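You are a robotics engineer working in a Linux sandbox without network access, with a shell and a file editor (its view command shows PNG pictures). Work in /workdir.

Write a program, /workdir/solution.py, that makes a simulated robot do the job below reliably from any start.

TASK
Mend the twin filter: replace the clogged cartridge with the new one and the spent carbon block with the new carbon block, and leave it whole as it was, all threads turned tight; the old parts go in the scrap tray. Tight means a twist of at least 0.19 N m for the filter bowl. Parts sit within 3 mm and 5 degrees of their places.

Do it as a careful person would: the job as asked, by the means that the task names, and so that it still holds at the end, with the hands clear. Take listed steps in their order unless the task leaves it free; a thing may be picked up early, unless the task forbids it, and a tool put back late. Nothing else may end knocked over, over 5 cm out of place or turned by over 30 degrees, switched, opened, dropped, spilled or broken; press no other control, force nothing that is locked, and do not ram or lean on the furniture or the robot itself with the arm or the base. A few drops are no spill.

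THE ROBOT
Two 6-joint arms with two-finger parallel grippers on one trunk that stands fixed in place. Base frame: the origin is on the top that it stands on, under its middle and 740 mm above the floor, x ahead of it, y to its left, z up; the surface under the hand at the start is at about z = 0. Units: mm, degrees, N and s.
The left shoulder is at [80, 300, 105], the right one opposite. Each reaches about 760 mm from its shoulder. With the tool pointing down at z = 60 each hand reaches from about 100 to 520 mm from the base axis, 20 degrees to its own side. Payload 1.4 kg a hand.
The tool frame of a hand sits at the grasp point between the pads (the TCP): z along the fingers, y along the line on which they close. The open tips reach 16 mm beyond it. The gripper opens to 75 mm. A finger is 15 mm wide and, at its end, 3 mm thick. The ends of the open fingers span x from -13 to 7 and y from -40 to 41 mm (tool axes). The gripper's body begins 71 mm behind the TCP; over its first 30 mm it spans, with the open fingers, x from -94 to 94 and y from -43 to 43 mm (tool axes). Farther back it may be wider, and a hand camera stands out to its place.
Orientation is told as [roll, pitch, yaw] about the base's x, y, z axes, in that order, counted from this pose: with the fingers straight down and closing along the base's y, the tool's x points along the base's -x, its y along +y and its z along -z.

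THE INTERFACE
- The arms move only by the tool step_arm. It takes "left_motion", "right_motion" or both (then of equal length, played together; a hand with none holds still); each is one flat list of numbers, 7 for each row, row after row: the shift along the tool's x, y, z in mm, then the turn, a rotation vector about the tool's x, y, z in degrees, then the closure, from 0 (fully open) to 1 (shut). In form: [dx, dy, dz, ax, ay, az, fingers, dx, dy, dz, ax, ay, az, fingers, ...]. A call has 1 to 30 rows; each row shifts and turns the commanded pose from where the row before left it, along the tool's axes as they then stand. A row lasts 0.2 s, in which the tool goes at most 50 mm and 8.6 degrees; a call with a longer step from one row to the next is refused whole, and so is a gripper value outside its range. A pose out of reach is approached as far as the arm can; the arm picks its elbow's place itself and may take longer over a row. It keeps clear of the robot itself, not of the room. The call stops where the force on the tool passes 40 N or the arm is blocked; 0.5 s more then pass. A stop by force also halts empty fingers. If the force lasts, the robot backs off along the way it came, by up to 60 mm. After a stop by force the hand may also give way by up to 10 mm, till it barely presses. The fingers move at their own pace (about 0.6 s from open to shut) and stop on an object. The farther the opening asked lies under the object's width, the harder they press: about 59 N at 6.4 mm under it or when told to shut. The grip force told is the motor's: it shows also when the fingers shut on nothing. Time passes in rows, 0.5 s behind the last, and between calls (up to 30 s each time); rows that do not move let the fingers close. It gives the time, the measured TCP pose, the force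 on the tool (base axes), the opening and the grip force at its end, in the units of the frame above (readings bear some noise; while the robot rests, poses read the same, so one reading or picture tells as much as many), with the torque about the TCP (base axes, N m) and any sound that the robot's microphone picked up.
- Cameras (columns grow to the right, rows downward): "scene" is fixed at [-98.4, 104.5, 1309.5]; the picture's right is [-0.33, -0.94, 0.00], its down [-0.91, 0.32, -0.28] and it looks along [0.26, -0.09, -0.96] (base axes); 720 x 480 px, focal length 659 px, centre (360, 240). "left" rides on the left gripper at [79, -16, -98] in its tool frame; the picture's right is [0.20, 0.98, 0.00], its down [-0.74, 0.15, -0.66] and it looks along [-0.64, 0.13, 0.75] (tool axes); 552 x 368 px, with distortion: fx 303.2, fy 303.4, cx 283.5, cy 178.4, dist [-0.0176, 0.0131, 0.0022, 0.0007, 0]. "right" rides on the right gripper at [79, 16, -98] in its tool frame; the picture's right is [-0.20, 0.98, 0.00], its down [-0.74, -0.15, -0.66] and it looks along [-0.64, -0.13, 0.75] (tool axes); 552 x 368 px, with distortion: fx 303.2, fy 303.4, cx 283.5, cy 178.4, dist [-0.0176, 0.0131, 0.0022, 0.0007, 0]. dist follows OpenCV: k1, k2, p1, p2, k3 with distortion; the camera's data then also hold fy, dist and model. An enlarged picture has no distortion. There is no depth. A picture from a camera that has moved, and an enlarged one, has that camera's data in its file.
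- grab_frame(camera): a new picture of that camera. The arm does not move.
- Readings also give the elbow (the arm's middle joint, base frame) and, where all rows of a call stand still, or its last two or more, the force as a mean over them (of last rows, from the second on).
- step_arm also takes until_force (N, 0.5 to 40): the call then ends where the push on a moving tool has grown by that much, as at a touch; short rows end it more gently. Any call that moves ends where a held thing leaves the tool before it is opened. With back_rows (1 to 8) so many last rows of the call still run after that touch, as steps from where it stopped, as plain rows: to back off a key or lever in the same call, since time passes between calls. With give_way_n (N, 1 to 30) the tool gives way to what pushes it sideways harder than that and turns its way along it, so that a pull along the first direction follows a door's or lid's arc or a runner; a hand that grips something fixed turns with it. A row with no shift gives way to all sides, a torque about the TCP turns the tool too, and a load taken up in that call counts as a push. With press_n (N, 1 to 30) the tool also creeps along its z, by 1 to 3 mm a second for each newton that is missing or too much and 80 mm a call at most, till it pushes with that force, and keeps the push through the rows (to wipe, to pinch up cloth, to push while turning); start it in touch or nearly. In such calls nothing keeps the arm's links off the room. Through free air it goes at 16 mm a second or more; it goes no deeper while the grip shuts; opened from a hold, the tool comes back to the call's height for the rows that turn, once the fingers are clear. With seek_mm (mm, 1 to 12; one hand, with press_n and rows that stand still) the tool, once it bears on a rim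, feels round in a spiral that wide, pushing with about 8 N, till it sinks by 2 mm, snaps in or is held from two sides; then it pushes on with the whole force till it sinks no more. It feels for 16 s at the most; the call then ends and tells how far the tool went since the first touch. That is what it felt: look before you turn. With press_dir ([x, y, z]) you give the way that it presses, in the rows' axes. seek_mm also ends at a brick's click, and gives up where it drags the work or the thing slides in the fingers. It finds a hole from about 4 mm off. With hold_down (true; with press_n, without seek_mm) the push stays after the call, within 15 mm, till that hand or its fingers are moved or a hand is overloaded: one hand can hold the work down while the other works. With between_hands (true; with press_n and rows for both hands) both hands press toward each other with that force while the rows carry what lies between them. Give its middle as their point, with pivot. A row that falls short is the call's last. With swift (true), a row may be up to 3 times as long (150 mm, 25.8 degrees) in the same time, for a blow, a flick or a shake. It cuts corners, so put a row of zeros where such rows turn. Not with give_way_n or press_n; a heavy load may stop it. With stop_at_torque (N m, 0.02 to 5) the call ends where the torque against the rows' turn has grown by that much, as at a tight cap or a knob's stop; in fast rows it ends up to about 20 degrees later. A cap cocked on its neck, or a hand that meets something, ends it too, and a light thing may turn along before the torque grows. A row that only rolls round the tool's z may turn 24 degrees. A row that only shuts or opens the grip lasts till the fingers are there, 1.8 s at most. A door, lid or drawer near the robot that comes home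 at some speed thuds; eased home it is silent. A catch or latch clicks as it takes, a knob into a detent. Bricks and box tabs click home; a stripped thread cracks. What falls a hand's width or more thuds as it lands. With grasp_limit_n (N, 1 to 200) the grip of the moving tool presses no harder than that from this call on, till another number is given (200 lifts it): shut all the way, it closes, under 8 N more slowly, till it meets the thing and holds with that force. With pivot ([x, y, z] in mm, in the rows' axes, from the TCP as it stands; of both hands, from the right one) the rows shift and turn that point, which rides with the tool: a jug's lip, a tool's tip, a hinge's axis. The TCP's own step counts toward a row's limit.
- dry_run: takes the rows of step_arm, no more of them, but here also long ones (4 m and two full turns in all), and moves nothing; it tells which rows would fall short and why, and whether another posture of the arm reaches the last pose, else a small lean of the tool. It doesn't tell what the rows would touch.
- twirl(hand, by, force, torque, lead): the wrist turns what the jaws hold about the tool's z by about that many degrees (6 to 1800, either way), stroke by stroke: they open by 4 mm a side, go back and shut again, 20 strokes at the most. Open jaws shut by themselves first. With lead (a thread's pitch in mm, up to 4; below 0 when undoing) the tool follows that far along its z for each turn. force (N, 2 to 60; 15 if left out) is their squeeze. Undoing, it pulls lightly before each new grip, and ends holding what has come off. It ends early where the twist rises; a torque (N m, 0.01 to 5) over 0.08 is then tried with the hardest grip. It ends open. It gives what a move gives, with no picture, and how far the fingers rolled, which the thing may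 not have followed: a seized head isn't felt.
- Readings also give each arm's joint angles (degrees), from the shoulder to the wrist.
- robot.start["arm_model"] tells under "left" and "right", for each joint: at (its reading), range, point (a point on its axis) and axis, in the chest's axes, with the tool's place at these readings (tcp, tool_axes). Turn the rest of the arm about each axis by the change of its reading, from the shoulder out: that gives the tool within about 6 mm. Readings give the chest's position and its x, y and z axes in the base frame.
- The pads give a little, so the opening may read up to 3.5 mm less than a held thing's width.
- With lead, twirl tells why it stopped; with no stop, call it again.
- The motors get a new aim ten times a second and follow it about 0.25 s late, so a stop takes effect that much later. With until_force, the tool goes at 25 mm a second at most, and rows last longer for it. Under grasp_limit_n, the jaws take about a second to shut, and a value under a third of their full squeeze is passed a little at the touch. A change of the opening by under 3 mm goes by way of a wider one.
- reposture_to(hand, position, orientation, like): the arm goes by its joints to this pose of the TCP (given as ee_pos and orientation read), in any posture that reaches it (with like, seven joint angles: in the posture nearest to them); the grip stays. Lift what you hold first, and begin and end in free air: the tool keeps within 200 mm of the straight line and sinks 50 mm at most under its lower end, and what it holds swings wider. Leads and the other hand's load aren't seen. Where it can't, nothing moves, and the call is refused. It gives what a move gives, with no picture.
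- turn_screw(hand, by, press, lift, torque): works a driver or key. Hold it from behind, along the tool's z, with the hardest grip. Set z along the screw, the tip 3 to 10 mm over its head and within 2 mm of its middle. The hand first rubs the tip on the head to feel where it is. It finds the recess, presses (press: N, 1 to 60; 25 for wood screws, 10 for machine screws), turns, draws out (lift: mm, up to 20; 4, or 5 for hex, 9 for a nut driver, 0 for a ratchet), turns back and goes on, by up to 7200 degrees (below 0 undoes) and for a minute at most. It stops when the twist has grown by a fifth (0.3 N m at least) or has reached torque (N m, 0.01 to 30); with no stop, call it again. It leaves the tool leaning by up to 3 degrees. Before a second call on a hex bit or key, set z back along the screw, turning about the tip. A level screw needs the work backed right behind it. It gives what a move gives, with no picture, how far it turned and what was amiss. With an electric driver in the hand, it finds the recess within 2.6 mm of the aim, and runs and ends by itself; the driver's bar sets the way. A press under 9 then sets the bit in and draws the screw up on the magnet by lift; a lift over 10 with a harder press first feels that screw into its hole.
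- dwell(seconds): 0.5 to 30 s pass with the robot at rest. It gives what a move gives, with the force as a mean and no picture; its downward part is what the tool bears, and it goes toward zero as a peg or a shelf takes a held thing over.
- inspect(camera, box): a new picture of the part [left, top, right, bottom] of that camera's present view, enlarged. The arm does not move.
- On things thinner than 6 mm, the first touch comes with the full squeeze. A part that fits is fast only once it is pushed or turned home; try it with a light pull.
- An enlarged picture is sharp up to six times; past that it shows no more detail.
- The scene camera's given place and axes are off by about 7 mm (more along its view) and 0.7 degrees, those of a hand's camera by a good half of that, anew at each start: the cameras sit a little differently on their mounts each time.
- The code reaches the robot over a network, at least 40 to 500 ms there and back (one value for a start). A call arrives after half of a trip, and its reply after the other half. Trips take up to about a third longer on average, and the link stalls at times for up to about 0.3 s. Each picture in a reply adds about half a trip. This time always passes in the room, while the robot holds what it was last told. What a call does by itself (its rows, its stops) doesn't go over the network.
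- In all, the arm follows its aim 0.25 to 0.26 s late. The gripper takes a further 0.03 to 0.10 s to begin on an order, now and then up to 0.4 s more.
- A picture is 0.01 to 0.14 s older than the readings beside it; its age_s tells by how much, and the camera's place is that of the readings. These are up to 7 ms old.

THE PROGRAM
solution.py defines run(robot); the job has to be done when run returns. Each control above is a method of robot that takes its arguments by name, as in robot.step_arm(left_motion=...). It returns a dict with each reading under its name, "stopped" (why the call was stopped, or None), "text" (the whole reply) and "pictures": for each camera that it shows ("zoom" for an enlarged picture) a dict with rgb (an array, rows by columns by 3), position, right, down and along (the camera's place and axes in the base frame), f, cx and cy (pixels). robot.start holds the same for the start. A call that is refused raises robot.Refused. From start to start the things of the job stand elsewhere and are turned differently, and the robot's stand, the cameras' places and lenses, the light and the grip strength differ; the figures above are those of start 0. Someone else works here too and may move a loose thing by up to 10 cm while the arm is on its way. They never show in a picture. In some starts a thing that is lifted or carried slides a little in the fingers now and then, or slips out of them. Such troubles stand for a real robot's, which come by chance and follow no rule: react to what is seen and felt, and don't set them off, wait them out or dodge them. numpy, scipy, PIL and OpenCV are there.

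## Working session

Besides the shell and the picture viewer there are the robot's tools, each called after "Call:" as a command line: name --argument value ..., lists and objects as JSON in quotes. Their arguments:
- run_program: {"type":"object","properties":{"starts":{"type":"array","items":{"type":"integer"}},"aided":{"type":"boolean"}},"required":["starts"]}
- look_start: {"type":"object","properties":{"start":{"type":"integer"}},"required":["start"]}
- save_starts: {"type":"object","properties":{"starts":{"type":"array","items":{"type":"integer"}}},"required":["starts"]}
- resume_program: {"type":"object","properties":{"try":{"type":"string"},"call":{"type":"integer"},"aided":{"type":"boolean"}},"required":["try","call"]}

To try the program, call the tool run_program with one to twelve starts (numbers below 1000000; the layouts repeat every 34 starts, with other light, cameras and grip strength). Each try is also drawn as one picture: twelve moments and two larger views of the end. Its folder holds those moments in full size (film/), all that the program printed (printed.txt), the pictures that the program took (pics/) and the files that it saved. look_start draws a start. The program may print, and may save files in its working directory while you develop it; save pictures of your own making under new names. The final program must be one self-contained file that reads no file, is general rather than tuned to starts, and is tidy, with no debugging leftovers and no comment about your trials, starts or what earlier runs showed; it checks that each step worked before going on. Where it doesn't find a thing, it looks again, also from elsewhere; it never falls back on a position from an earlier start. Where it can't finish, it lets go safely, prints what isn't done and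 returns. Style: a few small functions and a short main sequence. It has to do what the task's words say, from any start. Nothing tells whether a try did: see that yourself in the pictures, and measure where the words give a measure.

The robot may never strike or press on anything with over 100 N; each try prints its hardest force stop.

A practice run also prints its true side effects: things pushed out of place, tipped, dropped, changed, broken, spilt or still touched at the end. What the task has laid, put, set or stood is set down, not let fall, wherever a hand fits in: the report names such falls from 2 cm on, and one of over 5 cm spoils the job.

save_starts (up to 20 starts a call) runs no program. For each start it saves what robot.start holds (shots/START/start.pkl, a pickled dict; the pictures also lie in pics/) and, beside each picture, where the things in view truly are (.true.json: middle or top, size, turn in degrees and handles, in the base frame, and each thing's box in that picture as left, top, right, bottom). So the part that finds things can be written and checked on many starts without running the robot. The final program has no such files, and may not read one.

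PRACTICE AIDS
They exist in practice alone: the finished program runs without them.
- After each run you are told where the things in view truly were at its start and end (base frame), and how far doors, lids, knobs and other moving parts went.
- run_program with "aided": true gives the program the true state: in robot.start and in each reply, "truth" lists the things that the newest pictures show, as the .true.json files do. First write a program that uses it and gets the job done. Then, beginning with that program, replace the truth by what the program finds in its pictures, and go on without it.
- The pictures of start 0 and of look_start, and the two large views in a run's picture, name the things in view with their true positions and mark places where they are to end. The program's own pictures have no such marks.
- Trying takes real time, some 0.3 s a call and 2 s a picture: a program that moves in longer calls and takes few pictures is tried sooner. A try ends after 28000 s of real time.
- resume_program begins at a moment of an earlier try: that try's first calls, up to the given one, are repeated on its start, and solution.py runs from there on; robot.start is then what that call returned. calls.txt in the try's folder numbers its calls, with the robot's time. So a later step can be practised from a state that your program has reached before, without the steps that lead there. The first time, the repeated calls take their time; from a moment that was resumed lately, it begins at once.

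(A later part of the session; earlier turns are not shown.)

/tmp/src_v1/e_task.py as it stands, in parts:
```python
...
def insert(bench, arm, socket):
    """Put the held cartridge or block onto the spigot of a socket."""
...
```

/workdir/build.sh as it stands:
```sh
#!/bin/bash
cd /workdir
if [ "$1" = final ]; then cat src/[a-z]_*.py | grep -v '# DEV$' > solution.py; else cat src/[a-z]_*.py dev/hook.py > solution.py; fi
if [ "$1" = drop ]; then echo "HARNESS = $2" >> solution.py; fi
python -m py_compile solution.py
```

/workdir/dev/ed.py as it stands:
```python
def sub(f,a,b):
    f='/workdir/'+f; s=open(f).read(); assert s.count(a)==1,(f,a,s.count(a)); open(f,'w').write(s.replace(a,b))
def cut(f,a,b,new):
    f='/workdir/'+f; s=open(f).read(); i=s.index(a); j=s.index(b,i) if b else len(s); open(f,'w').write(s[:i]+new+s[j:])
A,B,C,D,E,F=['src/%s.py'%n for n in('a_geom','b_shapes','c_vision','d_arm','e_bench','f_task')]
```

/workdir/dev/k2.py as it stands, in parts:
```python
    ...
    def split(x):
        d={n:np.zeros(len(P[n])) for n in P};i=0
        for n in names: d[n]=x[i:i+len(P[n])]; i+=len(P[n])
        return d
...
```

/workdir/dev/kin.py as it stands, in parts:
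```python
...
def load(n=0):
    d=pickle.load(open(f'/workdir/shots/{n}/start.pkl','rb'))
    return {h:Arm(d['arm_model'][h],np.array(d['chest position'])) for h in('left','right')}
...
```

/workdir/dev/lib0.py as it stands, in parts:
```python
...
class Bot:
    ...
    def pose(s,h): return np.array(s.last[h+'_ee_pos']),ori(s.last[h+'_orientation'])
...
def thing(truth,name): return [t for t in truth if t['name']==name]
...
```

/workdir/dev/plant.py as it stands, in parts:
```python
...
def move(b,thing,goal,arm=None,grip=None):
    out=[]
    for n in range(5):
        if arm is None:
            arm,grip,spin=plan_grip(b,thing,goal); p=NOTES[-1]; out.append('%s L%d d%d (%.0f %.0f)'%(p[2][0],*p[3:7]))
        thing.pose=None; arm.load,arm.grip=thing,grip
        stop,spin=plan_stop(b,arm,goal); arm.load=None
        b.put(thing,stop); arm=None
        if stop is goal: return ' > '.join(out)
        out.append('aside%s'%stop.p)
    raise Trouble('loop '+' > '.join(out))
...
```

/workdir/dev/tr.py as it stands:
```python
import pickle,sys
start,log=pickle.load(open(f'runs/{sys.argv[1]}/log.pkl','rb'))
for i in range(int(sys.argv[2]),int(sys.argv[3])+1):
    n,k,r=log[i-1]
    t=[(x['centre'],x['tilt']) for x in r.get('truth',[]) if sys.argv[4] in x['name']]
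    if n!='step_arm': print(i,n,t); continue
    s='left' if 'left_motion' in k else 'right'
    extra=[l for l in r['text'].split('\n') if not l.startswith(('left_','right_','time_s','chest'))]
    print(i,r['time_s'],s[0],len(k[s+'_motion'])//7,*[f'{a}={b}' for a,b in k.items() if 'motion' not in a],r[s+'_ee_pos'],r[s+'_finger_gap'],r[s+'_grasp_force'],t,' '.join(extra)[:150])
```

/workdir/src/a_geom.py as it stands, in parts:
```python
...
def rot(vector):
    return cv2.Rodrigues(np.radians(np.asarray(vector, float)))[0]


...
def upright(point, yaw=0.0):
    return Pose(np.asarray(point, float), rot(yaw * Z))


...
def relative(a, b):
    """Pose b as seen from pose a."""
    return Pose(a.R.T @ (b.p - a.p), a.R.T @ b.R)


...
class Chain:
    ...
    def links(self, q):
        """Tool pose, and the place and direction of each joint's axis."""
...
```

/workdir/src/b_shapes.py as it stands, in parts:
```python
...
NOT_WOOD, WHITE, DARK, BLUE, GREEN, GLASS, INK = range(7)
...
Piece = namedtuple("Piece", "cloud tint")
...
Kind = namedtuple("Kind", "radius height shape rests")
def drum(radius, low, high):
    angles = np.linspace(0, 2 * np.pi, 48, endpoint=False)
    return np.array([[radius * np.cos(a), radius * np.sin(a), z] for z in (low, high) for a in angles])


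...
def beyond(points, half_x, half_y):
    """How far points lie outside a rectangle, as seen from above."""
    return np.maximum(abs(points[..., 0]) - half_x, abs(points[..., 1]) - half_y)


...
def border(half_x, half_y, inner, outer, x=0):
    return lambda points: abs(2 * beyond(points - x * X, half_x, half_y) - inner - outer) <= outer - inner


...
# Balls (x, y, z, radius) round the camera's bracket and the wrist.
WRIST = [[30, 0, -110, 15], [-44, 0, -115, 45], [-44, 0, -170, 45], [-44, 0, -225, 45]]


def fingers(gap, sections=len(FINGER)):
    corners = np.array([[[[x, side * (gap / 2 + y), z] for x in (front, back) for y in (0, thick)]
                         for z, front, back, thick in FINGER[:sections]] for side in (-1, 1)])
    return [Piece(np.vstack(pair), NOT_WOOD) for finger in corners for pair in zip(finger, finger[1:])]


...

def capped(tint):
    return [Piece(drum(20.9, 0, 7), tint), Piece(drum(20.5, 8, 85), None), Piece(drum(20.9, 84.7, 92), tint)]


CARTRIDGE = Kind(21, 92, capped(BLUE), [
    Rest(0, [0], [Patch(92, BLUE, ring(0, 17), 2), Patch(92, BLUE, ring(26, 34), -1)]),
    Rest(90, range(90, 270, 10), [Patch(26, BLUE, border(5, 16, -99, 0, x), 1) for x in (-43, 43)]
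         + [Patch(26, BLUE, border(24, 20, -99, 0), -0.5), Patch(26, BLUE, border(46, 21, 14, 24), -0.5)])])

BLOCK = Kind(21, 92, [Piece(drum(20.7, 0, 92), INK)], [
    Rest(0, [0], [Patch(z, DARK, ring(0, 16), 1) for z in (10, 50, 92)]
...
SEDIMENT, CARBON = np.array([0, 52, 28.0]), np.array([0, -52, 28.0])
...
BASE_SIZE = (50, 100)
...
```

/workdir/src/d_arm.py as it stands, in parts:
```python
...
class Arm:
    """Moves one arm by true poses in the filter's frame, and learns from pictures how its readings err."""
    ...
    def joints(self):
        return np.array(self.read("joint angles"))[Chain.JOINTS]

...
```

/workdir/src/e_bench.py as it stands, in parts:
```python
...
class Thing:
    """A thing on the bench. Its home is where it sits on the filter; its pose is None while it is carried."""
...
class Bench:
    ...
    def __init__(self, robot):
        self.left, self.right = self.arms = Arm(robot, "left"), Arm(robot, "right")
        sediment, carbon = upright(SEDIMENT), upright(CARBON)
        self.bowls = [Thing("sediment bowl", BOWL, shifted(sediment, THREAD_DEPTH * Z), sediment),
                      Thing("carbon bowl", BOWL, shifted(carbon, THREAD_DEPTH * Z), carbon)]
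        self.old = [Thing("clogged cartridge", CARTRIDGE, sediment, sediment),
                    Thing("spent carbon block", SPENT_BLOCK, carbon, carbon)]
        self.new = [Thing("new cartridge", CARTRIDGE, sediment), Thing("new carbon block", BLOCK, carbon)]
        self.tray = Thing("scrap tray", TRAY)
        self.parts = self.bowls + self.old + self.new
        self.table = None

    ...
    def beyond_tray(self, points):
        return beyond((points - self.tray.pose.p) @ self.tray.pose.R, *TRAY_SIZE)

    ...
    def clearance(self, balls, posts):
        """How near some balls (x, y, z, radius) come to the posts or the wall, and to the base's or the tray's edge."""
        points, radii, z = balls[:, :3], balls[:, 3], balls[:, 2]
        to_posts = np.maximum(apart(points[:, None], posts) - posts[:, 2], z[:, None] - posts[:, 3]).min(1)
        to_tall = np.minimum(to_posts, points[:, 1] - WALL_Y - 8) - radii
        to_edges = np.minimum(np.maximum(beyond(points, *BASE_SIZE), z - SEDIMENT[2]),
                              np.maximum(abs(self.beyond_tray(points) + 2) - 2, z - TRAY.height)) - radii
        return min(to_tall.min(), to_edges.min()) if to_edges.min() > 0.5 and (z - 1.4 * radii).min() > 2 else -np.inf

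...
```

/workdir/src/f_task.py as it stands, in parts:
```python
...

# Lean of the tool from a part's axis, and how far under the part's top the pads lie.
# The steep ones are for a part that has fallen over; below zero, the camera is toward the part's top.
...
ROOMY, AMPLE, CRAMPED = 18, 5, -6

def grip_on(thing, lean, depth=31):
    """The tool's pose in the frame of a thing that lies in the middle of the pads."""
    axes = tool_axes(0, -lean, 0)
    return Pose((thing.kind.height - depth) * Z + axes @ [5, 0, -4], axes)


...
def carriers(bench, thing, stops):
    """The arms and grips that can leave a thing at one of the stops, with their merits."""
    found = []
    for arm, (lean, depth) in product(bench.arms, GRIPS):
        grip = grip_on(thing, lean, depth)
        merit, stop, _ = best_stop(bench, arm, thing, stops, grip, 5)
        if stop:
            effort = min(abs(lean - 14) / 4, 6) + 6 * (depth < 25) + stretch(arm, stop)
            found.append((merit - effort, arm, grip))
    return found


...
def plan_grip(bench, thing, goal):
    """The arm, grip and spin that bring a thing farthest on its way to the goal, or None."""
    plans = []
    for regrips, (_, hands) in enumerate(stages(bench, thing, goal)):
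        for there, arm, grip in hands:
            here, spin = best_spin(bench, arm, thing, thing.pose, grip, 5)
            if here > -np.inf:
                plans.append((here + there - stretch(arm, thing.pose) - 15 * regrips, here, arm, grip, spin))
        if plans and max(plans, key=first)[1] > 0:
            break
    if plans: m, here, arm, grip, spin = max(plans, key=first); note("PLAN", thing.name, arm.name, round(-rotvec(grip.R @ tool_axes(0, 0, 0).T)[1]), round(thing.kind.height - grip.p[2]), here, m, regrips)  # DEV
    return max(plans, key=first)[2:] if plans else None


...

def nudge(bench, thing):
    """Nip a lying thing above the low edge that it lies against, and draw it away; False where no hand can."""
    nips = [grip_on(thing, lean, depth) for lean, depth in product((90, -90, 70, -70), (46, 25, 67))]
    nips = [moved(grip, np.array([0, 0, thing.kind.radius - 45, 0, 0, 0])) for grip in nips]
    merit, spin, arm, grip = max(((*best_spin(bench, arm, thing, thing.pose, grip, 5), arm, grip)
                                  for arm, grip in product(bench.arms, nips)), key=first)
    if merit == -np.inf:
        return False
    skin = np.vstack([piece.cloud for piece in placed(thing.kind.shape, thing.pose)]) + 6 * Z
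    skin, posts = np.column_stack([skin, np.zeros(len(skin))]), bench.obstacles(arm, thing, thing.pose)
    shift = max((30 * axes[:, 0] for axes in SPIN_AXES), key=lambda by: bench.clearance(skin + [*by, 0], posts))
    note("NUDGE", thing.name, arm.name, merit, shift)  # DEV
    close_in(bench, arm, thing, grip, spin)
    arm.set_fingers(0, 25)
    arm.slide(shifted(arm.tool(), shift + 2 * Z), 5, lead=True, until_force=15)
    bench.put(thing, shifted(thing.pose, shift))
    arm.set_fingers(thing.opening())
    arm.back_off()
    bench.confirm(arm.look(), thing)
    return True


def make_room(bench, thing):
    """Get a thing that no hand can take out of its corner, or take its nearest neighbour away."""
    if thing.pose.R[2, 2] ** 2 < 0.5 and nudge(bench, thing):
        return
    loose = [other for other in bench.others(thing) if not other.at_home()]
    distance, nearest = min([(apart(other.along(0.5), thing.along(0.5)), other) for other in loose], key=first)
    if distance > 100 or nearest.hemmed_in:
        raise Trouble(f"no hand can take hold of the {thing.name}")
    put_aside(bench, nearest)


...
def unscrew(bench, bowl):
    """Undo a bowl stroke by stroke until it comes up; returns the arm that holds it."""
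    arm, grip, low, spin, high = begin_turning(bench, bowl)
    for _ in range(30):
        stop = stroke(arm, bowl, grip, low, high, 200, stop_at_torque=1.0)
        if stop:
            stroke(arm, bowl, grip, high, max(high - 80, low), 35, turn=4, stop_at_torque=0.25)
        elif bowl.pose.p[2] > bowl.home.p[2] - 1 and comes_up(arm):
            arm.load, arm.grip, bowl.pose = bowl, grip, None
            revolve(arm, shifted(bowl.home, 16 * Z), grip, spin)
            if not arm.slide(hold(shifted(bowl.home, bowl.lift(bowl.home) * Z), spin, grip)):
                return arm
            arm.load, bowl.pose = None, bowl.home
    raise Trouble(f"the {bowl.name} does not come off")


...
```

View /workdir/runs/024_start6/film.png

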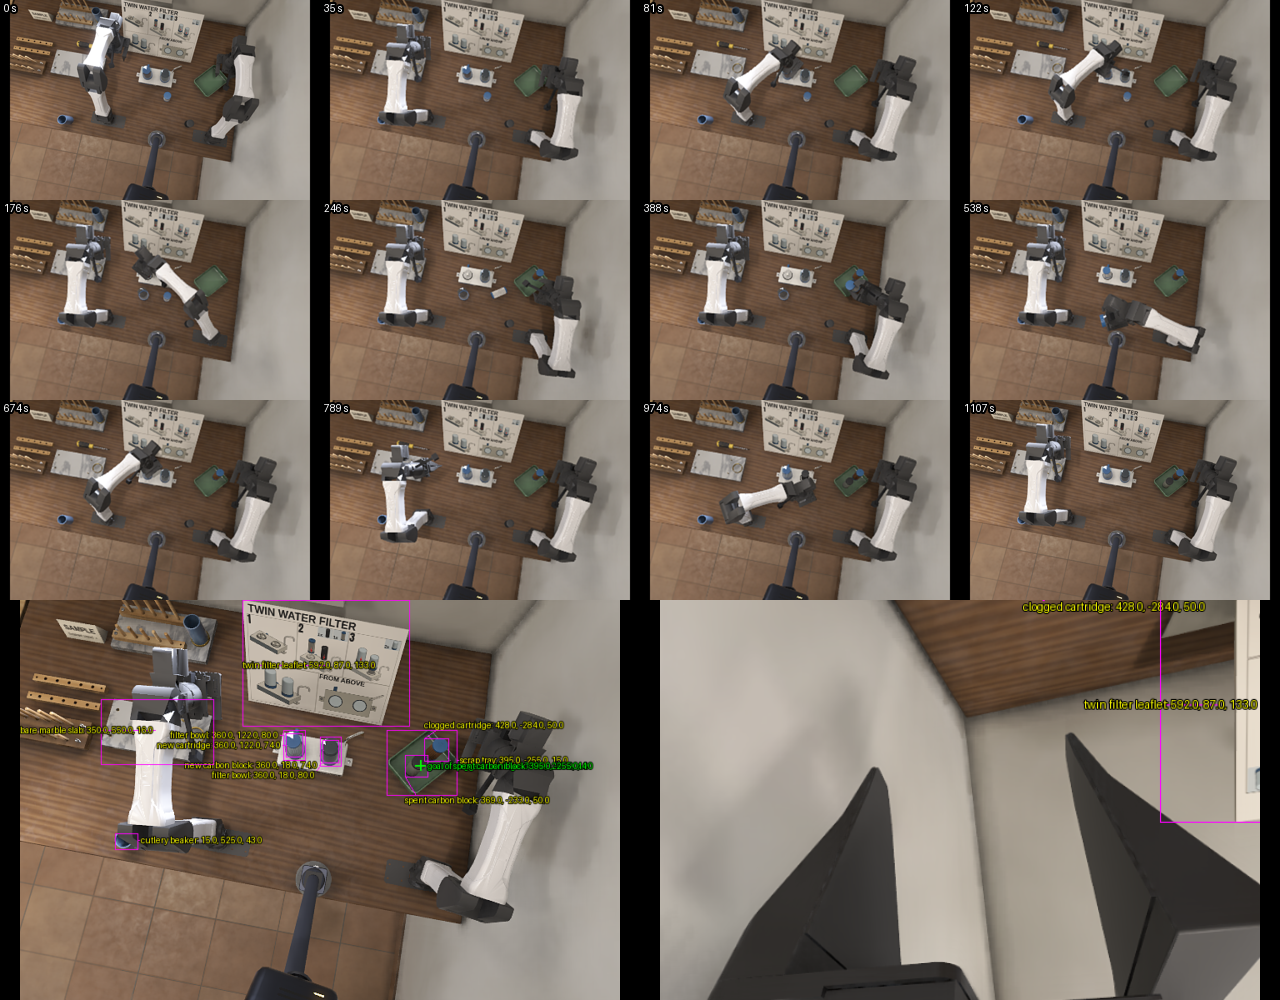

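```bash
cd /workdir && python - <<'E'
import sys; sys.path.insert(0,'dev')
from plant import *
s,log=pickle.load(open('runs/024_start6/log.pkl','rb'))
a=Arm(types.SimpleNamespace(start=s),'right')
np.set_printoptions(precision=2)
for i in (196,212,217,220):
    a.reply=log[i-1][2]; t,p,ax=a.chain.links(a.joints()); print(i,a.joints(),t.p); print(np.hstack([p,ax])[2:].round(2))
print(np.array([relative(t,upright(x)).p for x in p[3:]]).round(0))
print([ (x['name'],x['centre']) for x in log[217][2]['truth'] if 'centre' in x])
print(log[218][2]['text'][-500:])
E
grep -l "leant on" runs/02[134]*/calls.txt; python - <<'E'
import pickle,glob
for f in sorted(glob.glob('/workdir/runs/02[1-4]*/log.pkl')):
    s,log=pickle.load(open(f,'rb')); r=[(i+1,l) for i,c in enumerate(log) for l in c[2]['text'].split('\n') if 'leant' in l]
    print(f,r[:6])
E
```

```text
196 [ 47.1  26.2 101.4  66.9  29.   76.6] [161.61  53.52 129.14]
[[ 152.94 -200.01  342.04   -0.73    0.68   -0.  ]
 [ 309.99  -30.95  240.06   -0.73    0.68   -0.  ]
 [ 323.48  -16.5   158.52   -0.66   -0.71    0.25]
 [ 271.89  -26.6   151.84   -0.72    0.51   -0.47]]
212 [ 47.2  25.7 102.9  64.3  29.1  77.1] [160.7   53.34 124.8 ]
[[ 151.36 -201.36  343.04   -0.73    0.68    0.  ]
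 [ 306.88  -33.36  237.06   -0.73    0.68    0.  ]
 [ 321.89  -17.23  156.1    -0.66   -0.72    0.22]
 [ 270.46  -27.29  148.18   -0.71    0.51   -0.47]]
217 [ 47.3  25.7 104.2  58.5  29.5  77.3] [164.66  58.04 116.03]
[[ 151.19 -201.21  343.04   -0.73    0.68   -0.  ]
 [ 304.74  -34.74  231.89   -0.73    0.68   -0.  ]
 [ 323.98  -13.97  152.91   -0.67   -0.73    0.15]
 [ 273.15  -23.67  141.48   -0.69    0.54   -0.49]]
220 [ 47.4  26.3 105.1  56.4  29.7  77.1] [164.49  58.46 108.07]
[[ 152.7  -199.22  341.83   -0.74    0.68   -0.  ]
 [ 303.94  -34.69  224.79   -0.74    0.68   -0.  ]
 [ 323.7   -13.27  146.11   -0.67   -0.73    0.14]
 [ 273.01  -23.02  134.14   -0.68    0.54   -0.49]]
[[  19.   14. -203.]
 [ -53.   38. -166.]
 [ -44.   -0. -131.]]
[('new cartridge', [154.0, 66.0, 94.0]), ('new carbon block', [119.0, -162.0, 46.0]), ('filter bowl', [239.0, 123.0, 51.0]), ('filter bowl', [360.0, 18.0, 80.0]), ('clogged cartridge', [428.0, -284.0, 50.0]), ('spent carbon block', [360.0, 18.0, 74.0]), ('cross screwdriver', [485.0, 490.0, 15.0]), ('bare marble slab', [350.0, 550.0, 16.0]), ('twin filter leaflet', [592.0, 87.0, 133.0]), ('scrap tray', [395.0, -255.0, 15.0]), ('cutlery beaker', [15.0, 525.0, 43.0])]
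t angles: [47.3, 25.3, 0.0, 105.4, 55.6, 29.6, 76.9]
right_elbow: [149.9, -202.0, 344.2]
right joints allow a turn about the tool's z of: [40.0, -200.0]
the right forearm leant on something, up to 40 N
chest position: [-0.0, -0.0, 105.1]
chest axes: [[1.0, 0.0001, 0.0], [-0.0001, 1.0, 0.0], [0.0, 0.0, 1.0]]
hardest press of base, trunk or arm so far: 43 N
stops so far: 4
stopped in row 10 (right hand): the arm was blocked (forearm on something outside); the commanded pose is now the measured one
/workdir/runs/021_start10/log.pkl []
/workdir/runs/021_start38/log.pkl []
/workdir/runs/021_start7/log.pkl []
/workdir/runs/021_start9/log.pkl []
/workdir/runs/022_start0/log.pkl []
/workdir/runs/022_start1/log.pkl []
/workdir/runs/022_start2/log.pkl []
/workdir/runs/022_start3/log.pkl []
/workdir/runs/023_start0/log.pkl []
/workdir/runs/023_start1/log.pkl []
/workdir/runs/023_start2/log.pkl []
/workdir/runs/023_start4/log.pkl []
/workdir/runs/024_start0/log.pkl []
/workdir/runs/024_start1/log.pkl [(179, 'the left forearm leant on something, up to 5 N')]
/workdir/runs/024_start5/log.pkl []
/workdir/runs/024_start6/log.pkl [(196, 'the right forearm leant on something, up to 13 N'), (204, 'the right forearm leant on something, up to 11 N'), (212, 'the right forearm leant on something, up to 12 N'), (213, 'the right forearm leant on something, up to 7 N'), (215, 'the right forearm leant on something, up to 20 N'), (216, 'the right forearm leant on something, up to 30 N')]
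```

```bash
cd /workdir && python - <<'E'
import sys; sys.path.insert(0,'dev')
from ed import *
cut(B,'WRIST = [','\n\ndef fingers','''WRIST = ([[30, 0, -110, 15], [-44, 0, -115, 45], [-44, 0, -225, 45]]
         + [[*(rot(angle * Z) @ X * 42 + [-44, 0, -166]), 33] for angle in range(0, 360, 45)])
''')
sub(B,'''def capped(tint):
    return [Piece(drum(20.9, 0, 7), tint), Piece(drum(20.5, 8, 85), None), Piece(drum(20.9, 84.7, 92), tint)]
''','''def capped(tint, body=None):
    return [Piece(drum(20.9, 0, 7), tint), Piece(drum(20.3, 8, 85), body), Piece(drum(20.9, 84.7, 92), tint)]
''')
sub(B,"CARTRIDGE = Kind(21, 92, capped(BLUE), [","CARTRIDGE = Kind(21, 92, capped(BLUE, WHITE), [")
sub(B,'''border(46, 21, 14, 24), -0.5)])])
''','''border(46, 21, 14, 24), -0.5)])])
CLOGGED_CARTRIDGE = CARTRIDGE._replace(shape=capped(BLUE))
''')
sub(E,'Thing("clogged cartridge", CARTRIDGE,','Thing("clogged cartridge", CLOGGED_CARTRIDGE,')
sub(E,'''np.maximum(beyond(points, *BASE_SIZE), z - SEDIMENT[2]),
                              np.maximum(abs(self.beyond_tray(points) + 2) - 2, z''','''np.maximum(beyond(points, *BASE_SIZE) - 2, z - SEDIMENT[2]),
                              np.maximum(abs(self.beyond_tray(points) + 2) - 6, z''')
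cut(F,'# Lean of the tool','SPINS = ','''# Lean of the tool from a part's axis, how far under the part's top the pads lie, and how far short of the axis.
# The steep ones are for a part that has fallen over; below zero, the camera is toward the part's top.
GRIPS = list(product((8, 14, 18, 22, 26, 30, 35), (31, 20), [4]))
STEEP = [(52, 28, 4), (62, 28, 4), (62, 46, 4), *product((76, 90, 104), (18, 46, 74), [4]), (122, 66, 4),
         (62, 28, 18), *product((76, 100), (25, 46, 67), [18]), (76, 46, 25), (100, 46, 25)]
GRIPS += [(side * lean, depth, short) for side in (1, -1) for lean, depth, short in STEEP]
''')
sub(F,'''def grip_on(thing, lean, depth=31):
    """The tool's pose in the frame of a thing that lies in the middle of the pads."""''','''def grip_on(thing, lean, depth=31, short=4):
    """The tool's pose in the frame of a thing that lies between the pads."""''')
sub(F,"axes @ [5, 0, -4]","axes @ [5, 0, -short]")
sub(F,'''    for arm, (lean, depth) in product(bench.arms, GRIPS):
        grip = grip_on(thing, lean, depth)''','''    for arm, (lean, depth, short) in product(bench.arms, GRIPS):
        grip = grip_on(thing, lean, depth, short)''')
sub(F,"+ 6 * (depth < 25) + stretch","+ 6 * (depth < 25) + (short - 4) ** 2 / 20 + stretch")
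cut(F,'def nudge(','def make_room','')
sub(F,'''    """Get a thing that no hand can take out of its corner, or take its nearest neighbour away."""
    if thing.pose.R[2, 2] ** 2 < 0.5 and nudge(bench, thing):
        return
''','''    """Take away the nearest neighbour of a thing that no hand can get at."""
''')
sub(F,"spin, grip)):\n                return arm","spin, grip), until_force=25):\n                return arm")
sub(F,'round(thing.kind.height - grip.p[2]), here, m, regrips)','(round(thing.kind.height - grip.p[2]), round(abs(grip.p[0]))), here, m, regrips)')
sub('dev/plant.py',"d%d (%.0f","d%s (%.0f")
E
./build.sh; time python dev/plant3.py 0 24 | cut -c1-230
```

```text
0 L29 spent carbon block base[433. -36.] rel[73. -6.] yaw92 touches base: TROUBLE no hand can take hold of the spent carbon block cpu 10
1 L16 new carbon block base[432.  27.] rel[72. 57.] yaw-87 touches base: TROUBLE no hand can take hold of the new carbon block cpu 8
2 L28 sediment bowl base[ 161. -325.] rel[-199. -345.] yaw-123 touches post: r L-90 d(69, 4) (2 -32) > aside[-154.   96.   29.] > r L-62 d(40, 1) (15 -16) > aside[-128.  124.    0.] > l L18 d(29, 6) (18 31) cpu 32
3 L27 sediment bowl base[105. 181.] rel[-205.  111.] yaw-91 touches post: r L-52 d(22, 0) (13 -6) > aside[-126.  -94.    0.] > l L14 d(28, 6) (18 32) cpu 10
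4 L24 new carbon block base[ 459. -308.] rel[ 149. -378.] yaw-20 touches tray: r L100 d(33, 17) (15 -17) > aside[-149.  -94.   21.] > l L-62 d(22, 1) (10 -12) > aside[ -54. -198.    0.] > r L14 d(28, 6) (18 29) cpu 28
5 L23 carbon bowl base[ 321. -271.] rel[  11. -341.] yaw174 touches tray: r L-62 d(15, 14) (10 -14) > aside[-146. -122.    0.] > l L18 d(29, 6) (18 28) cpu 8
6 L14 spent carbon block base[ 187. -263.] rel[ -73. -333.] yaw68 touches tray: TROUBLE no hand can take hold of the spent carbon block cpu 17
7 L32 new carbon block base[94. 12.] rel[-266.  -58.] yaw63 touches post: l L-52 d(22, 0) (8 -5) > aside[-124.   90.    0.] > l L14 d(28, 6) (17 31) cpu 7
8 L24 sediment bowl base[414.  85.] rel[104.  15.] yaw4 touches base: l L90 d(23, 4) (15 -17) > aside[-28. 146.  29.] > l L52 d(29, 6) (12 6) > aside[ -2. 190.   0.] > l L14 d(28, 6) (18 35) cpu 66
9 L13 new carbon block base[298. -73.] rel[  38. -143.] yaw-129 touches base: r L-52 d(22, 0) (12 -8) > aside[-132. -134.    0.] > l L14 d(28, 6) (18 31) cpu 8
10 L26 carbon bowl base[ 420. -165.] rel[ 110. -235.] yaw-177 touches tray: r L-62 d(40, 1) (12 -25) > aside[-146. -122.    0.] > l L18 d(29, 6) (18 28) cpu 8
11 L4 new cartridge base[ 427. -115.] rel[  67. -135.] yaw82 touches base: r L-104 d(70, 5) (3 -28) > aside[-151.   92.   21.] > r L-62 d(15, 14) (15 -15) > aside[-124.  -68.    0.] > l L14 d(28, 6) (18 29) cpu 25
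12 L21 new cartridge base[259. -20.] rel[-101.  -90.] yaw-26 touches base: l L122 d(72, 1) (15 -6) > aside[-219.  -10.   21.] > r L-52 d(22, 0) (15 -2) > aside[-128.  -70.    0.] > l L14 d(28, 6) (18 31) cpu 28
13 L30 new carbon block base[382. -48.] rel[  72. -118.] yaw-92 touches base: r L-62 d(15, 14) (-6 -42) > aside[-202. -146.    0.] > l L14 d(28, 6) (18 30) cpu 27
14 L4 spent carbon block base[ 118. -152.] rel[-242. -172.] yaw10 touches post: l L-104 d(70, 5) (11 -20) > aside[-105.  108.   21.] > r L-52 d(22, 0) (-2 -7) cpu 43
15 L31 new carbon block base[231. -43.] rel[ -79. -113.] yaw88 touches post: r L122 d(72, 1) (9 -15) > aside[-103. -214.   21.] > l L-62 d(22, 1) (8 -9) > aside[ -2. 190.   0.] > l L14 d(28, 6) (18 33) cpu 45
16 L18 new carbon block base[203. 148.] rel[-57. 128.] yaw172 touches base: l L-52 d(22, 0) (9 -3) > aside[ 16. 200.   0.] > l L14 d(28, 6) (18 33) cpu 13
17 L25 carbon bowl base[ 270. -124.] rel[ -40. -144.] yaw138 touches base: r L62 d(24, 18) (11 -7) > aside[-126.  -52.    0.] > l L22 d(29, 6) (17 26) cpu 8
18 L30 sediment bowl base[413.  46.] rel[103. -24.] yaw-176 touches base: l L-90 d(69, 4) (6 -22) > aside[-152.  -10.   29.] > l L62 d(31, 6) (10 2) > aside[-126.   34.    0.] > l L14 d(28, 6) (18 35) cpu 33
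19 L20 clogged cartridge base[156. 147.] rel[-204.   77.] yaw-36 touches post: TROUBLE loop r L-90 d(41, 4) (5 -21) > aside[-105. -134.   21.] > r L90 d(79, 4) (13 -8) > aside[-151. -134.   21.] > r L104 d(80, 3) (18 -2) > aside[-
20 L30 sediment bowl base[201. 168.] rel[-109.   98.] yaw138 touches base: r L104 d(52, 3) (13 -14) > aside[-152.  -10.   29.] > l L62 d(31, 6) (10 2) > aside[-126.   34.    0.] > l L14 d(28, 6) (18 35) cpu 35
21 L9 spent carbon block base[ 245. -180.] rel[-115. -250.] yaw-129 touches tray: r L-62 d(15, 14) (4 -31) > aside[-204. -158.    0.] > r L14 d(28, 6) (18 33) cpu 14
22 L26 clogged cartridge base[458.  49.] rel[148. -21.] yaw-19 touches post: l L100 d(33, 17) (14 -27) > aside[-217.  -94.   21.] > r L-62 d(22, 1) (15 -5) > aside[-194. -134.    0.] > r L14 d(28, 6) (18 35) cpu 51
23 L1 spent carbon block base[ 350. -107.] rel[  90. -127.] yaw124 touches base: r L-90 d(41, 4) (-11 -36) > aside[-151.  108.   21.] > r L-62 d(22, 1) (7 -15) > aside[108.  76.   0.] > r L18 d(29, 6) (16 25) cpu 52
real	5m59.270s
user	11m26.596s
sys	0m0.192s
```

```bash
cd /workdir && python - <<'E'
import sys; sys.path.insert(0,'dev')
from ed import *
sub(F,"if plans and max(plans, key=first)[1] > 0:","if any(here > AMPLE for _, here, *_ in plans) or plans and max(plans, key=first)[1] > 0:")
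sub(F,"(76, 46, 25), (100, 46, 25)","(76, 46, 26), (100, 46, 26)")
E
./build.sh; python dev/plant3.py 19 20 | cut -c1-230; time python dev/plant.py > /tmp/plant.txt; grep -c aside /tmp/plant.txt; grep "aside\|TROUBLE\|(-\| -[0-9]*)" /tmp/plant.txt | cut -c1-220
```

```text
19 L20 clogged cartridge base[156. 147.] rel[-204.   77.] yaw-36 touches post: r L-90 d(41, 4) (5 -21) > aside[-105. -134.   21.] > r L62 d(24, 18) (-4 -11) cpu 34
1
    r L21 -95..95 park[-128.  -54.]  | old r L14 d(28, 6) (14 25) | new l L52 d(29, 6) (12 -3) > aside[-128.   66.    0.] > l L18 d(29, 6) (17 27) | bowl r L22 d(29, 6) (17 27)  cpu 25
real	4m48.515s
user	8m54.788s
sys	0m0.166s
```

```bash
cd /workdir && grep -B2 aside /tmp/plant.txt | cut -c1-200; grep -n "([0-4] [0-9-]*)" /tmp/plant.txt | cut -c1-200; ./build.sh drop "(3, [0,1,2,3,4,5,6,7])"
```

```text
 3 [360. -30.]
    l L21 -85..85 park[-128.   50.]  | old r L14 d(28, 6) (18 28) | new r L14 d(28, 6) (17 29) | bowl l L22 d(29, 6) (17 27)
    r L21 -95..95 park[-128.  -54.]  | old r L14 d(28, 6) (14 25) | new l L52 d(29, 6) (12 -3) > aside[-128.   66.    0.] > l L18 d(29, 6) (17 27) | bowl r L22 d(29, 6) (17 27)  cpu 25
35:    l L14 -100..100 park[-126.   34.]  | old r L18 d(29, 6) (18 26) | new l L8 d(28, 6) (4 13) | bowl l L14 d(28, 6) (18 35)
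```

Call:
run_program --starts '[0,1,7,8]' --aided true

```text
start 0: the program ran to its end; ended at 861 s after 458 calls; force stops 0; side effects: none; picture: runs/025_start0/film.png
truly, at the start (base frame, mm): new cartridge middle [203.0, -111.0, 46.0], turned 134.0 degrees; new carbon block middle [190.0, -32.0, 46.0], turned -96.0 degrees; filter bowl middle [310.0, 122.0, 80.0], turned -90.0 degrees; filter bowl middle [310.0, 18.0, 80.0], turned -90.0 degrees; clogged cartridge middle [310.0, 122.0, 74.0], turned -90.0 degrees; spent carbon block middle [310.0, 18.0, 74.0], turned -90.0 degrees; scrap top [288.0, -263.0, 4.0], turned -86.0 degrees; scrap tray middle [288.0, -263.0, 15.0], turned -86.0 degrees; cross screwdriver middle [435.0, 490.0, 15.0], turned -90.0 degrees; twin filter leaflet middle [565.0, -76.0, 133.0], turned -108.0 degrees; bare marble slab middle [300.0, 550.0, 16.0], turned -90.0 degrees; finished plate stand middle [620.0, 610.0, 64.0], turned -90.0 degrees
truly, at the end (base frame, mm): new cartridge middle [310.0, 122.0, 74.0], turned 169.0 degrees; new carbon block middle [310.0, 18.0, 74.0], turned -75.0 degrees; filter bowl middle [310.0, 122.0, 80.0], turned -111.0 degrees; filter bowl middle [310.0, 18.0, 80.0], turned -20.0 degrees; clogged cartridge middle [283.0, -226.0, 50.0], turned -152.0 degrees; spent carbon block middle [292.0, -303.0, 50.0], turned 175.0 degrees; scrap top [288.0, -263.0, 4.0], turned -86.0 degrees; scrap tray middle [288.0, -263.0, 15.0], turned -86.0 degrees; cross screwdriver middle [435.0, 490.0, 15.0], turned -90.0 degrees; bare marble slab middle [300.0, 550.0, 16.0], turned -90.0 degrees; twin filter leaflet middle [565.0, -76.0, 133.0], turned -108.0 degrees; finished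 plate stand middle [620.0, 610.0, 64.0], turned -90.0 degrees
HARNESS {(4, 0): 2, (7, 0): 3, (5, 0): 2} /workdir/runs/025_start0
 242   478 DROP carbon bowl [ -1.2 -52.7  49.9]
 276   547 DROP spent carbon block [  0.2 -52.   28. ]
 280   554 SLID 69.52 87.00 [  2.1   0.5 -37.9   0.4  -0.3   0.2] |sbl 5,-48,134 y-91 t10
 327   621 SETBACK the carbon bowl is not in its place
 351   655 SPOT carbon bowl 0.65 [-162.    75.4   50.4] [0. 0. 1.]
 351   655 PLAN carbon bowl left 18 (29, 6) 15.82 25.75 0
 362   677 DROP carbon bowl [-161.8   76.5   34.3]
 363   680 SETBACK the carbon bowl slipped out of the fingers
 385   710 SPOT carbon bowl 0.71 [-163.4   76.3   50.7] [0. 0. 1.]
 385   710 PLAN carbon bowl left 18 (29, 6) 15.32 25.10 0
END cpu 37

start 1: the program ran to its end; ended at 613 s after 341 calls; force stops 1, the hardest at 40 N; side effects: none; picture: runs/025_start1/film.png
truly, at the start (base frame, mm): new cartridge middle [392.0, 7.0, 46.0], turned -159.0 degrees; new carbon block middle [111.0, -155.0, 46.0], turned -122.0 degrees; filter bowl middle [260.0, 72.0, 80.0], turned -90.0 degrees; filter bowl middle [260.0, -32.0, 80.0], turned -90.0 degrees; clogged cartridge middle [260.0, 72.0, 74.0], turned -90.0 degrees; spent carbon block middle [260.0, -32.0, 74.0], turned -90.0 degrees; scrap top [329.0, -244.0, 4.0], turned 72.0 degrees; scrap tray middle [329.0, -244.0, 15.0], turned 72.0 degrees; cross screwdriver middle [385.0, 440.0, 15.0], turned -90.0 degrees; bare marble slab middle [250.0, 500.0, 16.0], turned -90.0 degrees; twin filter leaflet middle [564.0, -24.0, 133.0], turned -94.0 degrees; finished plate stand middle [570.0, 560.0, 64.0], turned -90.0 degrees
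truly, at the end (base frame, mm): new cartridge middle [552.0, 381.0, 20.0], turned 85.0 degrees; new carbon block middle [111.0, -155.0, 46.0], turned -122.0 degrees; filter bowl middle [136.0, 72.0, 51.0], turned -134.0 degrees; filter bowl middle [260.0, -32.0, 80.0], turned -90.0 degrees; clogged cartridge middle [339.0, -207.0, 50.0], turned -124.0 degrees; spent carbon block middle [260.0, -32.0, 74.0], turned -90.0 degrees; scrap top [329.0, -244.0, 4.0], turned 72.0 degrees; scrap tray middle [329.0, -244.0, 15.0], turned 72.0 degrees; cross screwdriver middle [385.0, 440.0, 15.0], turned -90.0 degrees; bare marble slab middle [250.0, 500.0, 16.0], turned -90.0 degrees; finished plate stand middle [570.0, 560.0, 64.0], turned -90.0 degrees; twin filter leaflet middle [564.0, -24.0, 133.0], turned -94.0 degrees
} /workdir/runs/025_start1
 143   233 DROP new cartridge [  1.3  49.9 174. ]
 144   236 SETBACK the new cartridge slipped out of the fingers
 168   266 SPOT new cartridge 0.84 [286.5 351.3  20.2] [-0.9  0.4  0. ]
 168   266 PLAN new cartridge left -52 (22, 0) 15.53 -4.07 1
 173   280 END new cartridge True 0.65 True
 173   280 SETBACK the new cartridge is not as it seemed
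 174   282 PLAN new cartridge left 104 (52, 3) 15.67 -15.77 2
 187   312 SETBACK the fingers missed the new cartridge
 211   343 SPOT new cartridge 0.77 [294.4 362.3  19.5] [-1.   0.1  0. ]
 211   343 PLAN new cartridge left -52 (22, 0) 16.18 -1.95 1
 216   357 END new cartridge True 0.68 True
 216   357 SETBACK the new cartridge is not as it seemed
 217   359 PLAN new cartridge left 122 (72, 1) 16.39 -9.41 2
 223   382 SETBACK the fingers met something on their way to the new cartridge
 247   411 SPOT new cartridge 0.78 [294.3 360.8  19.3] [-1.   0.1  0. ]
 247   411 PLAN new cartridge left -52 (22, 0) 16.18 -1.94 1
 252   425 END new cartridge True 0.70 True
 252   425 SETBACK the new cartridge is not as it seemed
 253   427 PLAN new cartridge left 122 (72, 1) 16.39 -9.43 2
 259   449 SETBACK the fingers met something on their way to the new cartridge
 283   479 SPOT new cartridge 0.78 [294.7 361.8  19.7] [-1.   0.1  0. ]
 283   479 PLAN new cartridge left -52 (22, 0) 16.17 -1.96 1
 288   493 END new cartridge True 0.70 True
 288   493 SETBACK the new cartridge is not as it seemed
 289   495 PLAN new cartridge left 122 (72, 1) 16.39 -9.43 2
 292   513 SETBACK the left arm was stopped in row 5 (left hand): the force on the tool passed its limit at 40 N (the readings are from after the stop); the commanded pose is now the measured one
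 293   515 PLAN new cartridge left 122 (72, 1) 16.39 -9.43 2
 299   537 SETBACK the fingers met something on their way to the new cartridge
 323   566 SPOT new cartridge 0.79 [293.8 360.4  19.3] [-1.   0.1  0. ]
 323   566 PLAN new cartridge left -52 (22, 0) 16.17 -1.93 1
 328   580 END new cartridge True 0.70 True
 328   580 SETBACK the new cartridge is not as it seemed
 329   582 PLAN new cartridge left 122 (72, 1) 16.39 -9.44 2
 335   604 SETBACK the fingers met something on their way to the new cartridge
Stopped: the fingers met something on their way to the new cartridge. Not done: put in the new cartridge, put on the sediment bowl, put aside the carbon bowl, scrap the spent carbon block, put in the new carbon block, put on the carbon bowl.
END cpu 126

start 7: the program ran to its end; ended at 762 s after 446 calls; force stops 0; side effects: wf old carbon was dropped, not set down; picture: runs/025_start7/film.png
truly, at the start (base frame, mm): new cartridge middle [344.0, 15.0, 46.0], turned 143.0 degrees; new carbon block middle [148.0, -36.0, 46.0], turned -137.0 degrees; filter bowl middle [260.0, 122.0, 80.0], turned -90.0 degrees; filter bowl middle [260.0, 18.0, 80.0], turned -90.0 degrees; clogged cartridge middle [260.0, 122.0, 74.0], turned -90.0 degrees; spent carbon block middle [260.0, 18.0, 74.0], turned -90.0 degrees; scrap top [301.0, -148.0, 4.0], turned 177.0 degrees; scrap tray middle [301.0, -148.0, 15.0], turned 177.0 degrees; cross screwdriver middle [385.0, 490.0, 15.0], turned -90.0 degrees; twin filter leaflet middle [563.0, 61.0, 133.0], turned -88.0 degrees; bare marble slab middle [250.0, 550.0, 16.0], turned -90.0 degrees; finished plate stand middle [570.0, 610.0, 64.0], turned -90.0 degrees
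truly, at the end (base frame, mm): new cartridge middle [260.0, 122.0, 74.0], turned 136.0 degrees; new carbon block middle [148.0, -36.0, 46.0], turned -137.0 degrees; filter bowl middle [260.0, 122.0, 80.0], turned -109.0 degrees; filter bowl middle [134.0, 82.0, 51.0], turned -113.0 degrees; clogged cartridge middle [345.0, -154.0, 50.0], turned -132.0 degrees; spent carbon block middle [314.0, -126.0, 38.0], turned -55.0 degrees; scrap top [301.0, -148.0, 4.0], turned 177.0 degrees; cross screwdriver middle [385.0, 490.0, 15.0], turned -90.0 degrees; scrap tray middle [301.0, -148.0, 15.0], turned 177.0 degrees; bare marble slab middle [250.0, 550.0, 16.0], turned -90.0 degrees; twin filter leaflet middle [563.0, 61.0, 133.0], turned -88.0 degrees; finished plate stand middle [570.0, 610.0, 64.0], turned -90.0 degrees
HARNESS {(5, 0): 15, (4, 0): 17, (7, 0): 6} /workdir/runs/025_start7
 254   467 DROP carbon bowl [ -0.5 -50.9 137.6]
 255   470 SETBACK the carbon bowl slipped out of the fingers
 323   561 SPOT carbon bowl 0.41 [  0.  -52.   86.8] [0. 0. 1.]
 373   659 DROP spent carbon block [  4.8 -37.3 170.2]
 374   664 SETBACK the spent carbon block slipped out of the fingers
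Stopped: the spent carbon block is not to be found. Not done: scrap the spent carbon block, put in the new carbon block, put on the carbon bowl.
END cpu 31

start 8: the program ran to its end; ended at 320 s after 182 calls; force stops 0; side effects: wf old sediment was dropped, not set down; picture: runs/025_start8/film.png
truly, at the start (base frame, mm): new cartridge middle [440.0, 38.0, 46.0], turned 155.0 degrees; filter bowl middle [310.0, 122.0, 80.0], turned -90.0 degrees; filter bowl middle [310.0, 18.0, 80.0], turned -90.0 degrees; clogged cartridge middle [310.0, 122.0, 74.0], turned -90.0 degrees; spent carbon block middle [310.0, 18.0, 74.0], turned -90.0 degrees; scrap top [392.0, -211.0, 4.0], turned -88.0 degrees; scrap tray middle [392.0, -211.0, 15.0], turned -88.0 degrees; cross screwdriver middle [435.0, 490.0, 15.0], turned -90.0 degrees; bare marble slab middle [300.0, 550.0, 16.0], turned -90.0 degrees; twin filter leaflet middle [619.0, 74.0, 133.0], turned -86.0 degrees; finished plate stand middle [620.0, 610.0, 64.0], turned -90.0 degrees
truly, at the end (base frame, mm): new cartridge middle [440.0, 38.0, 46.0], turned 155.0 degrees; new carbon block middle [215.0, -48.0, 46.0], turned 12.0 degrees; filter bowl middle [189.0, 103.0, 51.0], turned -134.0 degrees; filter bowl middle [310.0, 18.0, 80.0], turned -90.0 degrees; clogged cartridge middle [431.0, -246.0, 37.0], turned -154.0 degrees; spent carbon block middle [310.0, 18.0, 74.0], turned -90.0 degrees; scrap tray middle [392.0, -211.0, 15.0], turned -88.0 degrees; cross screwdriver middle [435.0, 490.0, 15.0], turned -90.0 degrees; bare marble slab middle [300.0, 550.0, 16.0], turned -90.0 degrees; twin filter leaflet middle [619.0, 74.0, 133.0], turned -86.0 degrees
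HARNESS {(2, 0): 7, (4, 0): 13, (1, 0): 16} /workdir/runs/025_start8
 109   207 DROP clogged cartridge [  8.6  66.9 171.2]
 110   213 SETBACK the clogged cartridge slipped out of the fingers
Stopped: the clogged cartridge is not to be found. Not done: scrap the clogged cartridge, put in the new cartridge, put on the sediment bowl, put aside the carbon bowl, scrap the spent carbon block, put in the new carbon block, put on the carbon bowl.
END cpu 14
```

```bash
cd /workdir && ls runs | wc -l; python - <<'E'
import pickle,glob
for f in sorted(glob.glob('/workdir/runs/0*/log.pkl')):
    d=f.split('/')[-2]
    if d>='022': continue
    try: s,log=pickle.load(open(f,'rb'))
    except Exception as e: continue
    for i,c in enumerate(log):
        t=c[2]['text']
        if 'left the tool' in t or 'thud' in t:
            k=c[1]; side='left' if 'left_motion' in k else 'right'
            p=log[i-1][2]
            print(d,i+1,'/',len(log),side,p.get(side+'_ee_pos'),c[2].get(side+'_ee_pos'),c[2].get(side+'_finger_gap'),'thud' in t,(c[2]['stopped'] or '')[:70])
E
for r in 025_start7 025_start8; do grep "guess\|verify" runs/$r/notes.txt | tail -14 | cut -c1-120; done; python dev/tr.py 025_start7 400 400 spent; python dev/tr.py 025_start8 140 140 clog
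```

```text
64
013_start0 83 / 84 left [339.1, 84.9, 123.1] [347.2, 80.8, 125.8] 0.0 False stopped in row 1 (left hand): the held thing left the tool; the comman
018_start7 82 / 143 left [324.0, 232.8, 235.1] [330.0, 233.0, 113.6] 0.0 True stopped in row 5 (left hand): the held thing left the tool; the comman
018_start9 259 / 319 left [223.6, 17.4, 100.2] [224.8, 18.9, 240.6] 13.9 True 
 420   724 verify spent carbon block 0.33 [  91.7 -161.1   21. ] [-0.6 -0.8  0. ]
 443   756 verify spent carbon block 0.08 [  0. -52.  28.] [0. 0. 1.]
 443   756 guess spent carbon block 0 0.44 [-177.5 -285.1    0. ] 0.15
 443   756 verify spent carbon block 0.15 [-177.5 -285.1    0. ] [0. 0. 1.]
 443   756 guess spent carbon block 0 0.37 [  78.1 -176.4    0. ] 0.15
 443   756 verify spent carbon block 0.14 [  78.1 -176.4    0. ] [0. 0. 1.]
 443   756 guess spent carbon block 0 0.34 [-178.7  150.9    0. ] 0.15
 443   756 verify spent carbon block 0.06 [-178.7  150.9    0. ] [0. 0. 1.]
 443   756 guess spent carbon block 90 0.63 [-193.5 -293.1    0. ] 180.15
 443   756 verify spent carbon block 0.13 [-147.5 -293.    21. ] [-1. -0.  0.]
 443   756 guess spent carbon block 90 0.62 [-190.7  150.9    0. ] 180.15
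 443   756 verify spent carbon block 0.02 [-144.7  151.    21. ] [-1. -0.  0.]
 443   756 guess spent carbon block 90 0.51 [  62.2 -196.4    0. ] 230.15
 443   756 verify spent carbon block 0.36 [  91.7 -161.1   21. ] [-0.6 -0.8  0. ]
 156   278 guess clogged cartridge 0 0.20 [  11.7 -409.5    0. ] -0.25
 156   278 guess clogged cartridge 0 0.15 [ 62.8 310.3   0. ] -0.25
 156   278 guess clogged cartridge 90 0.27 [ 124.1 -318.     0. ] 109.75
 156   278 guess clogged cartridge 90 0.27 [  88.5 -237.9    0. ] 109.75
 156   278 guess clogged cartridge 90 0.21 [-323.8 -324.1    0. ] 139.75
 179   312 verify clogged cartridge 0.02 [ 0. 52. 28.] [0. 0. 1.]
 179   312 guess clogged cartridge 0 0.51 [311.3 425.2   0. ] -0.25
 179   312 verify clogged cartridge 0.35 [311.3 425.2   0. ] [0. 0. 1.]
 179   312 guess clogged cartridge 0 0.18 [275.2 393.3   0. ] -0.25
 179   312 guess clogged cartridge 0 0.16 [  19.3 -513.6    0. ] -0.25
 179   312 guess clogged cartridge 90 0.33 [ 120.1 -318.     0. ] 109.75
 179   312 verify clogged cartridge 0.28 [ 135.6 -361.3   21. ] [-0.3  0.9  0. ]
 179   312 guess clogged cartridge 90 0.24 [  88.5 -237.9    0. ] 109.75
 179   312 guess clogged cartridge 90 0.21 [-313.7  167.9    0. ] 209.75
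400 701.8 l 1 [343.5, 169.8, 307.3] 75.1 0.1 [([314.0, -126.0, 38.0], 72)] left joints allow a turn about the tool's z of: [240.0, -10.0]
140 grab_frame [([431.0, -246.0, 37.0], 72)]
```

```bash
cd /workdir && python - <<'E'
import pickle,cv2,numpy as np
ims=[]
for d,a in (('025_start7',374),('025_start8',110)):
    s,log=pickle.load(open(f'runs/{d}/log.pkl','rb'))
    g=[c[2] for c in log[a:] if c[0]=='grab_frame']
    ims.append(np.hstack([list(x['pictures'].values())[0]['rgb'] for x in (g[4],g[5])]))
cv2.imwrite('t.png',np.vstack(ims)[...,::-1])
E
```

```text
(no output)
```

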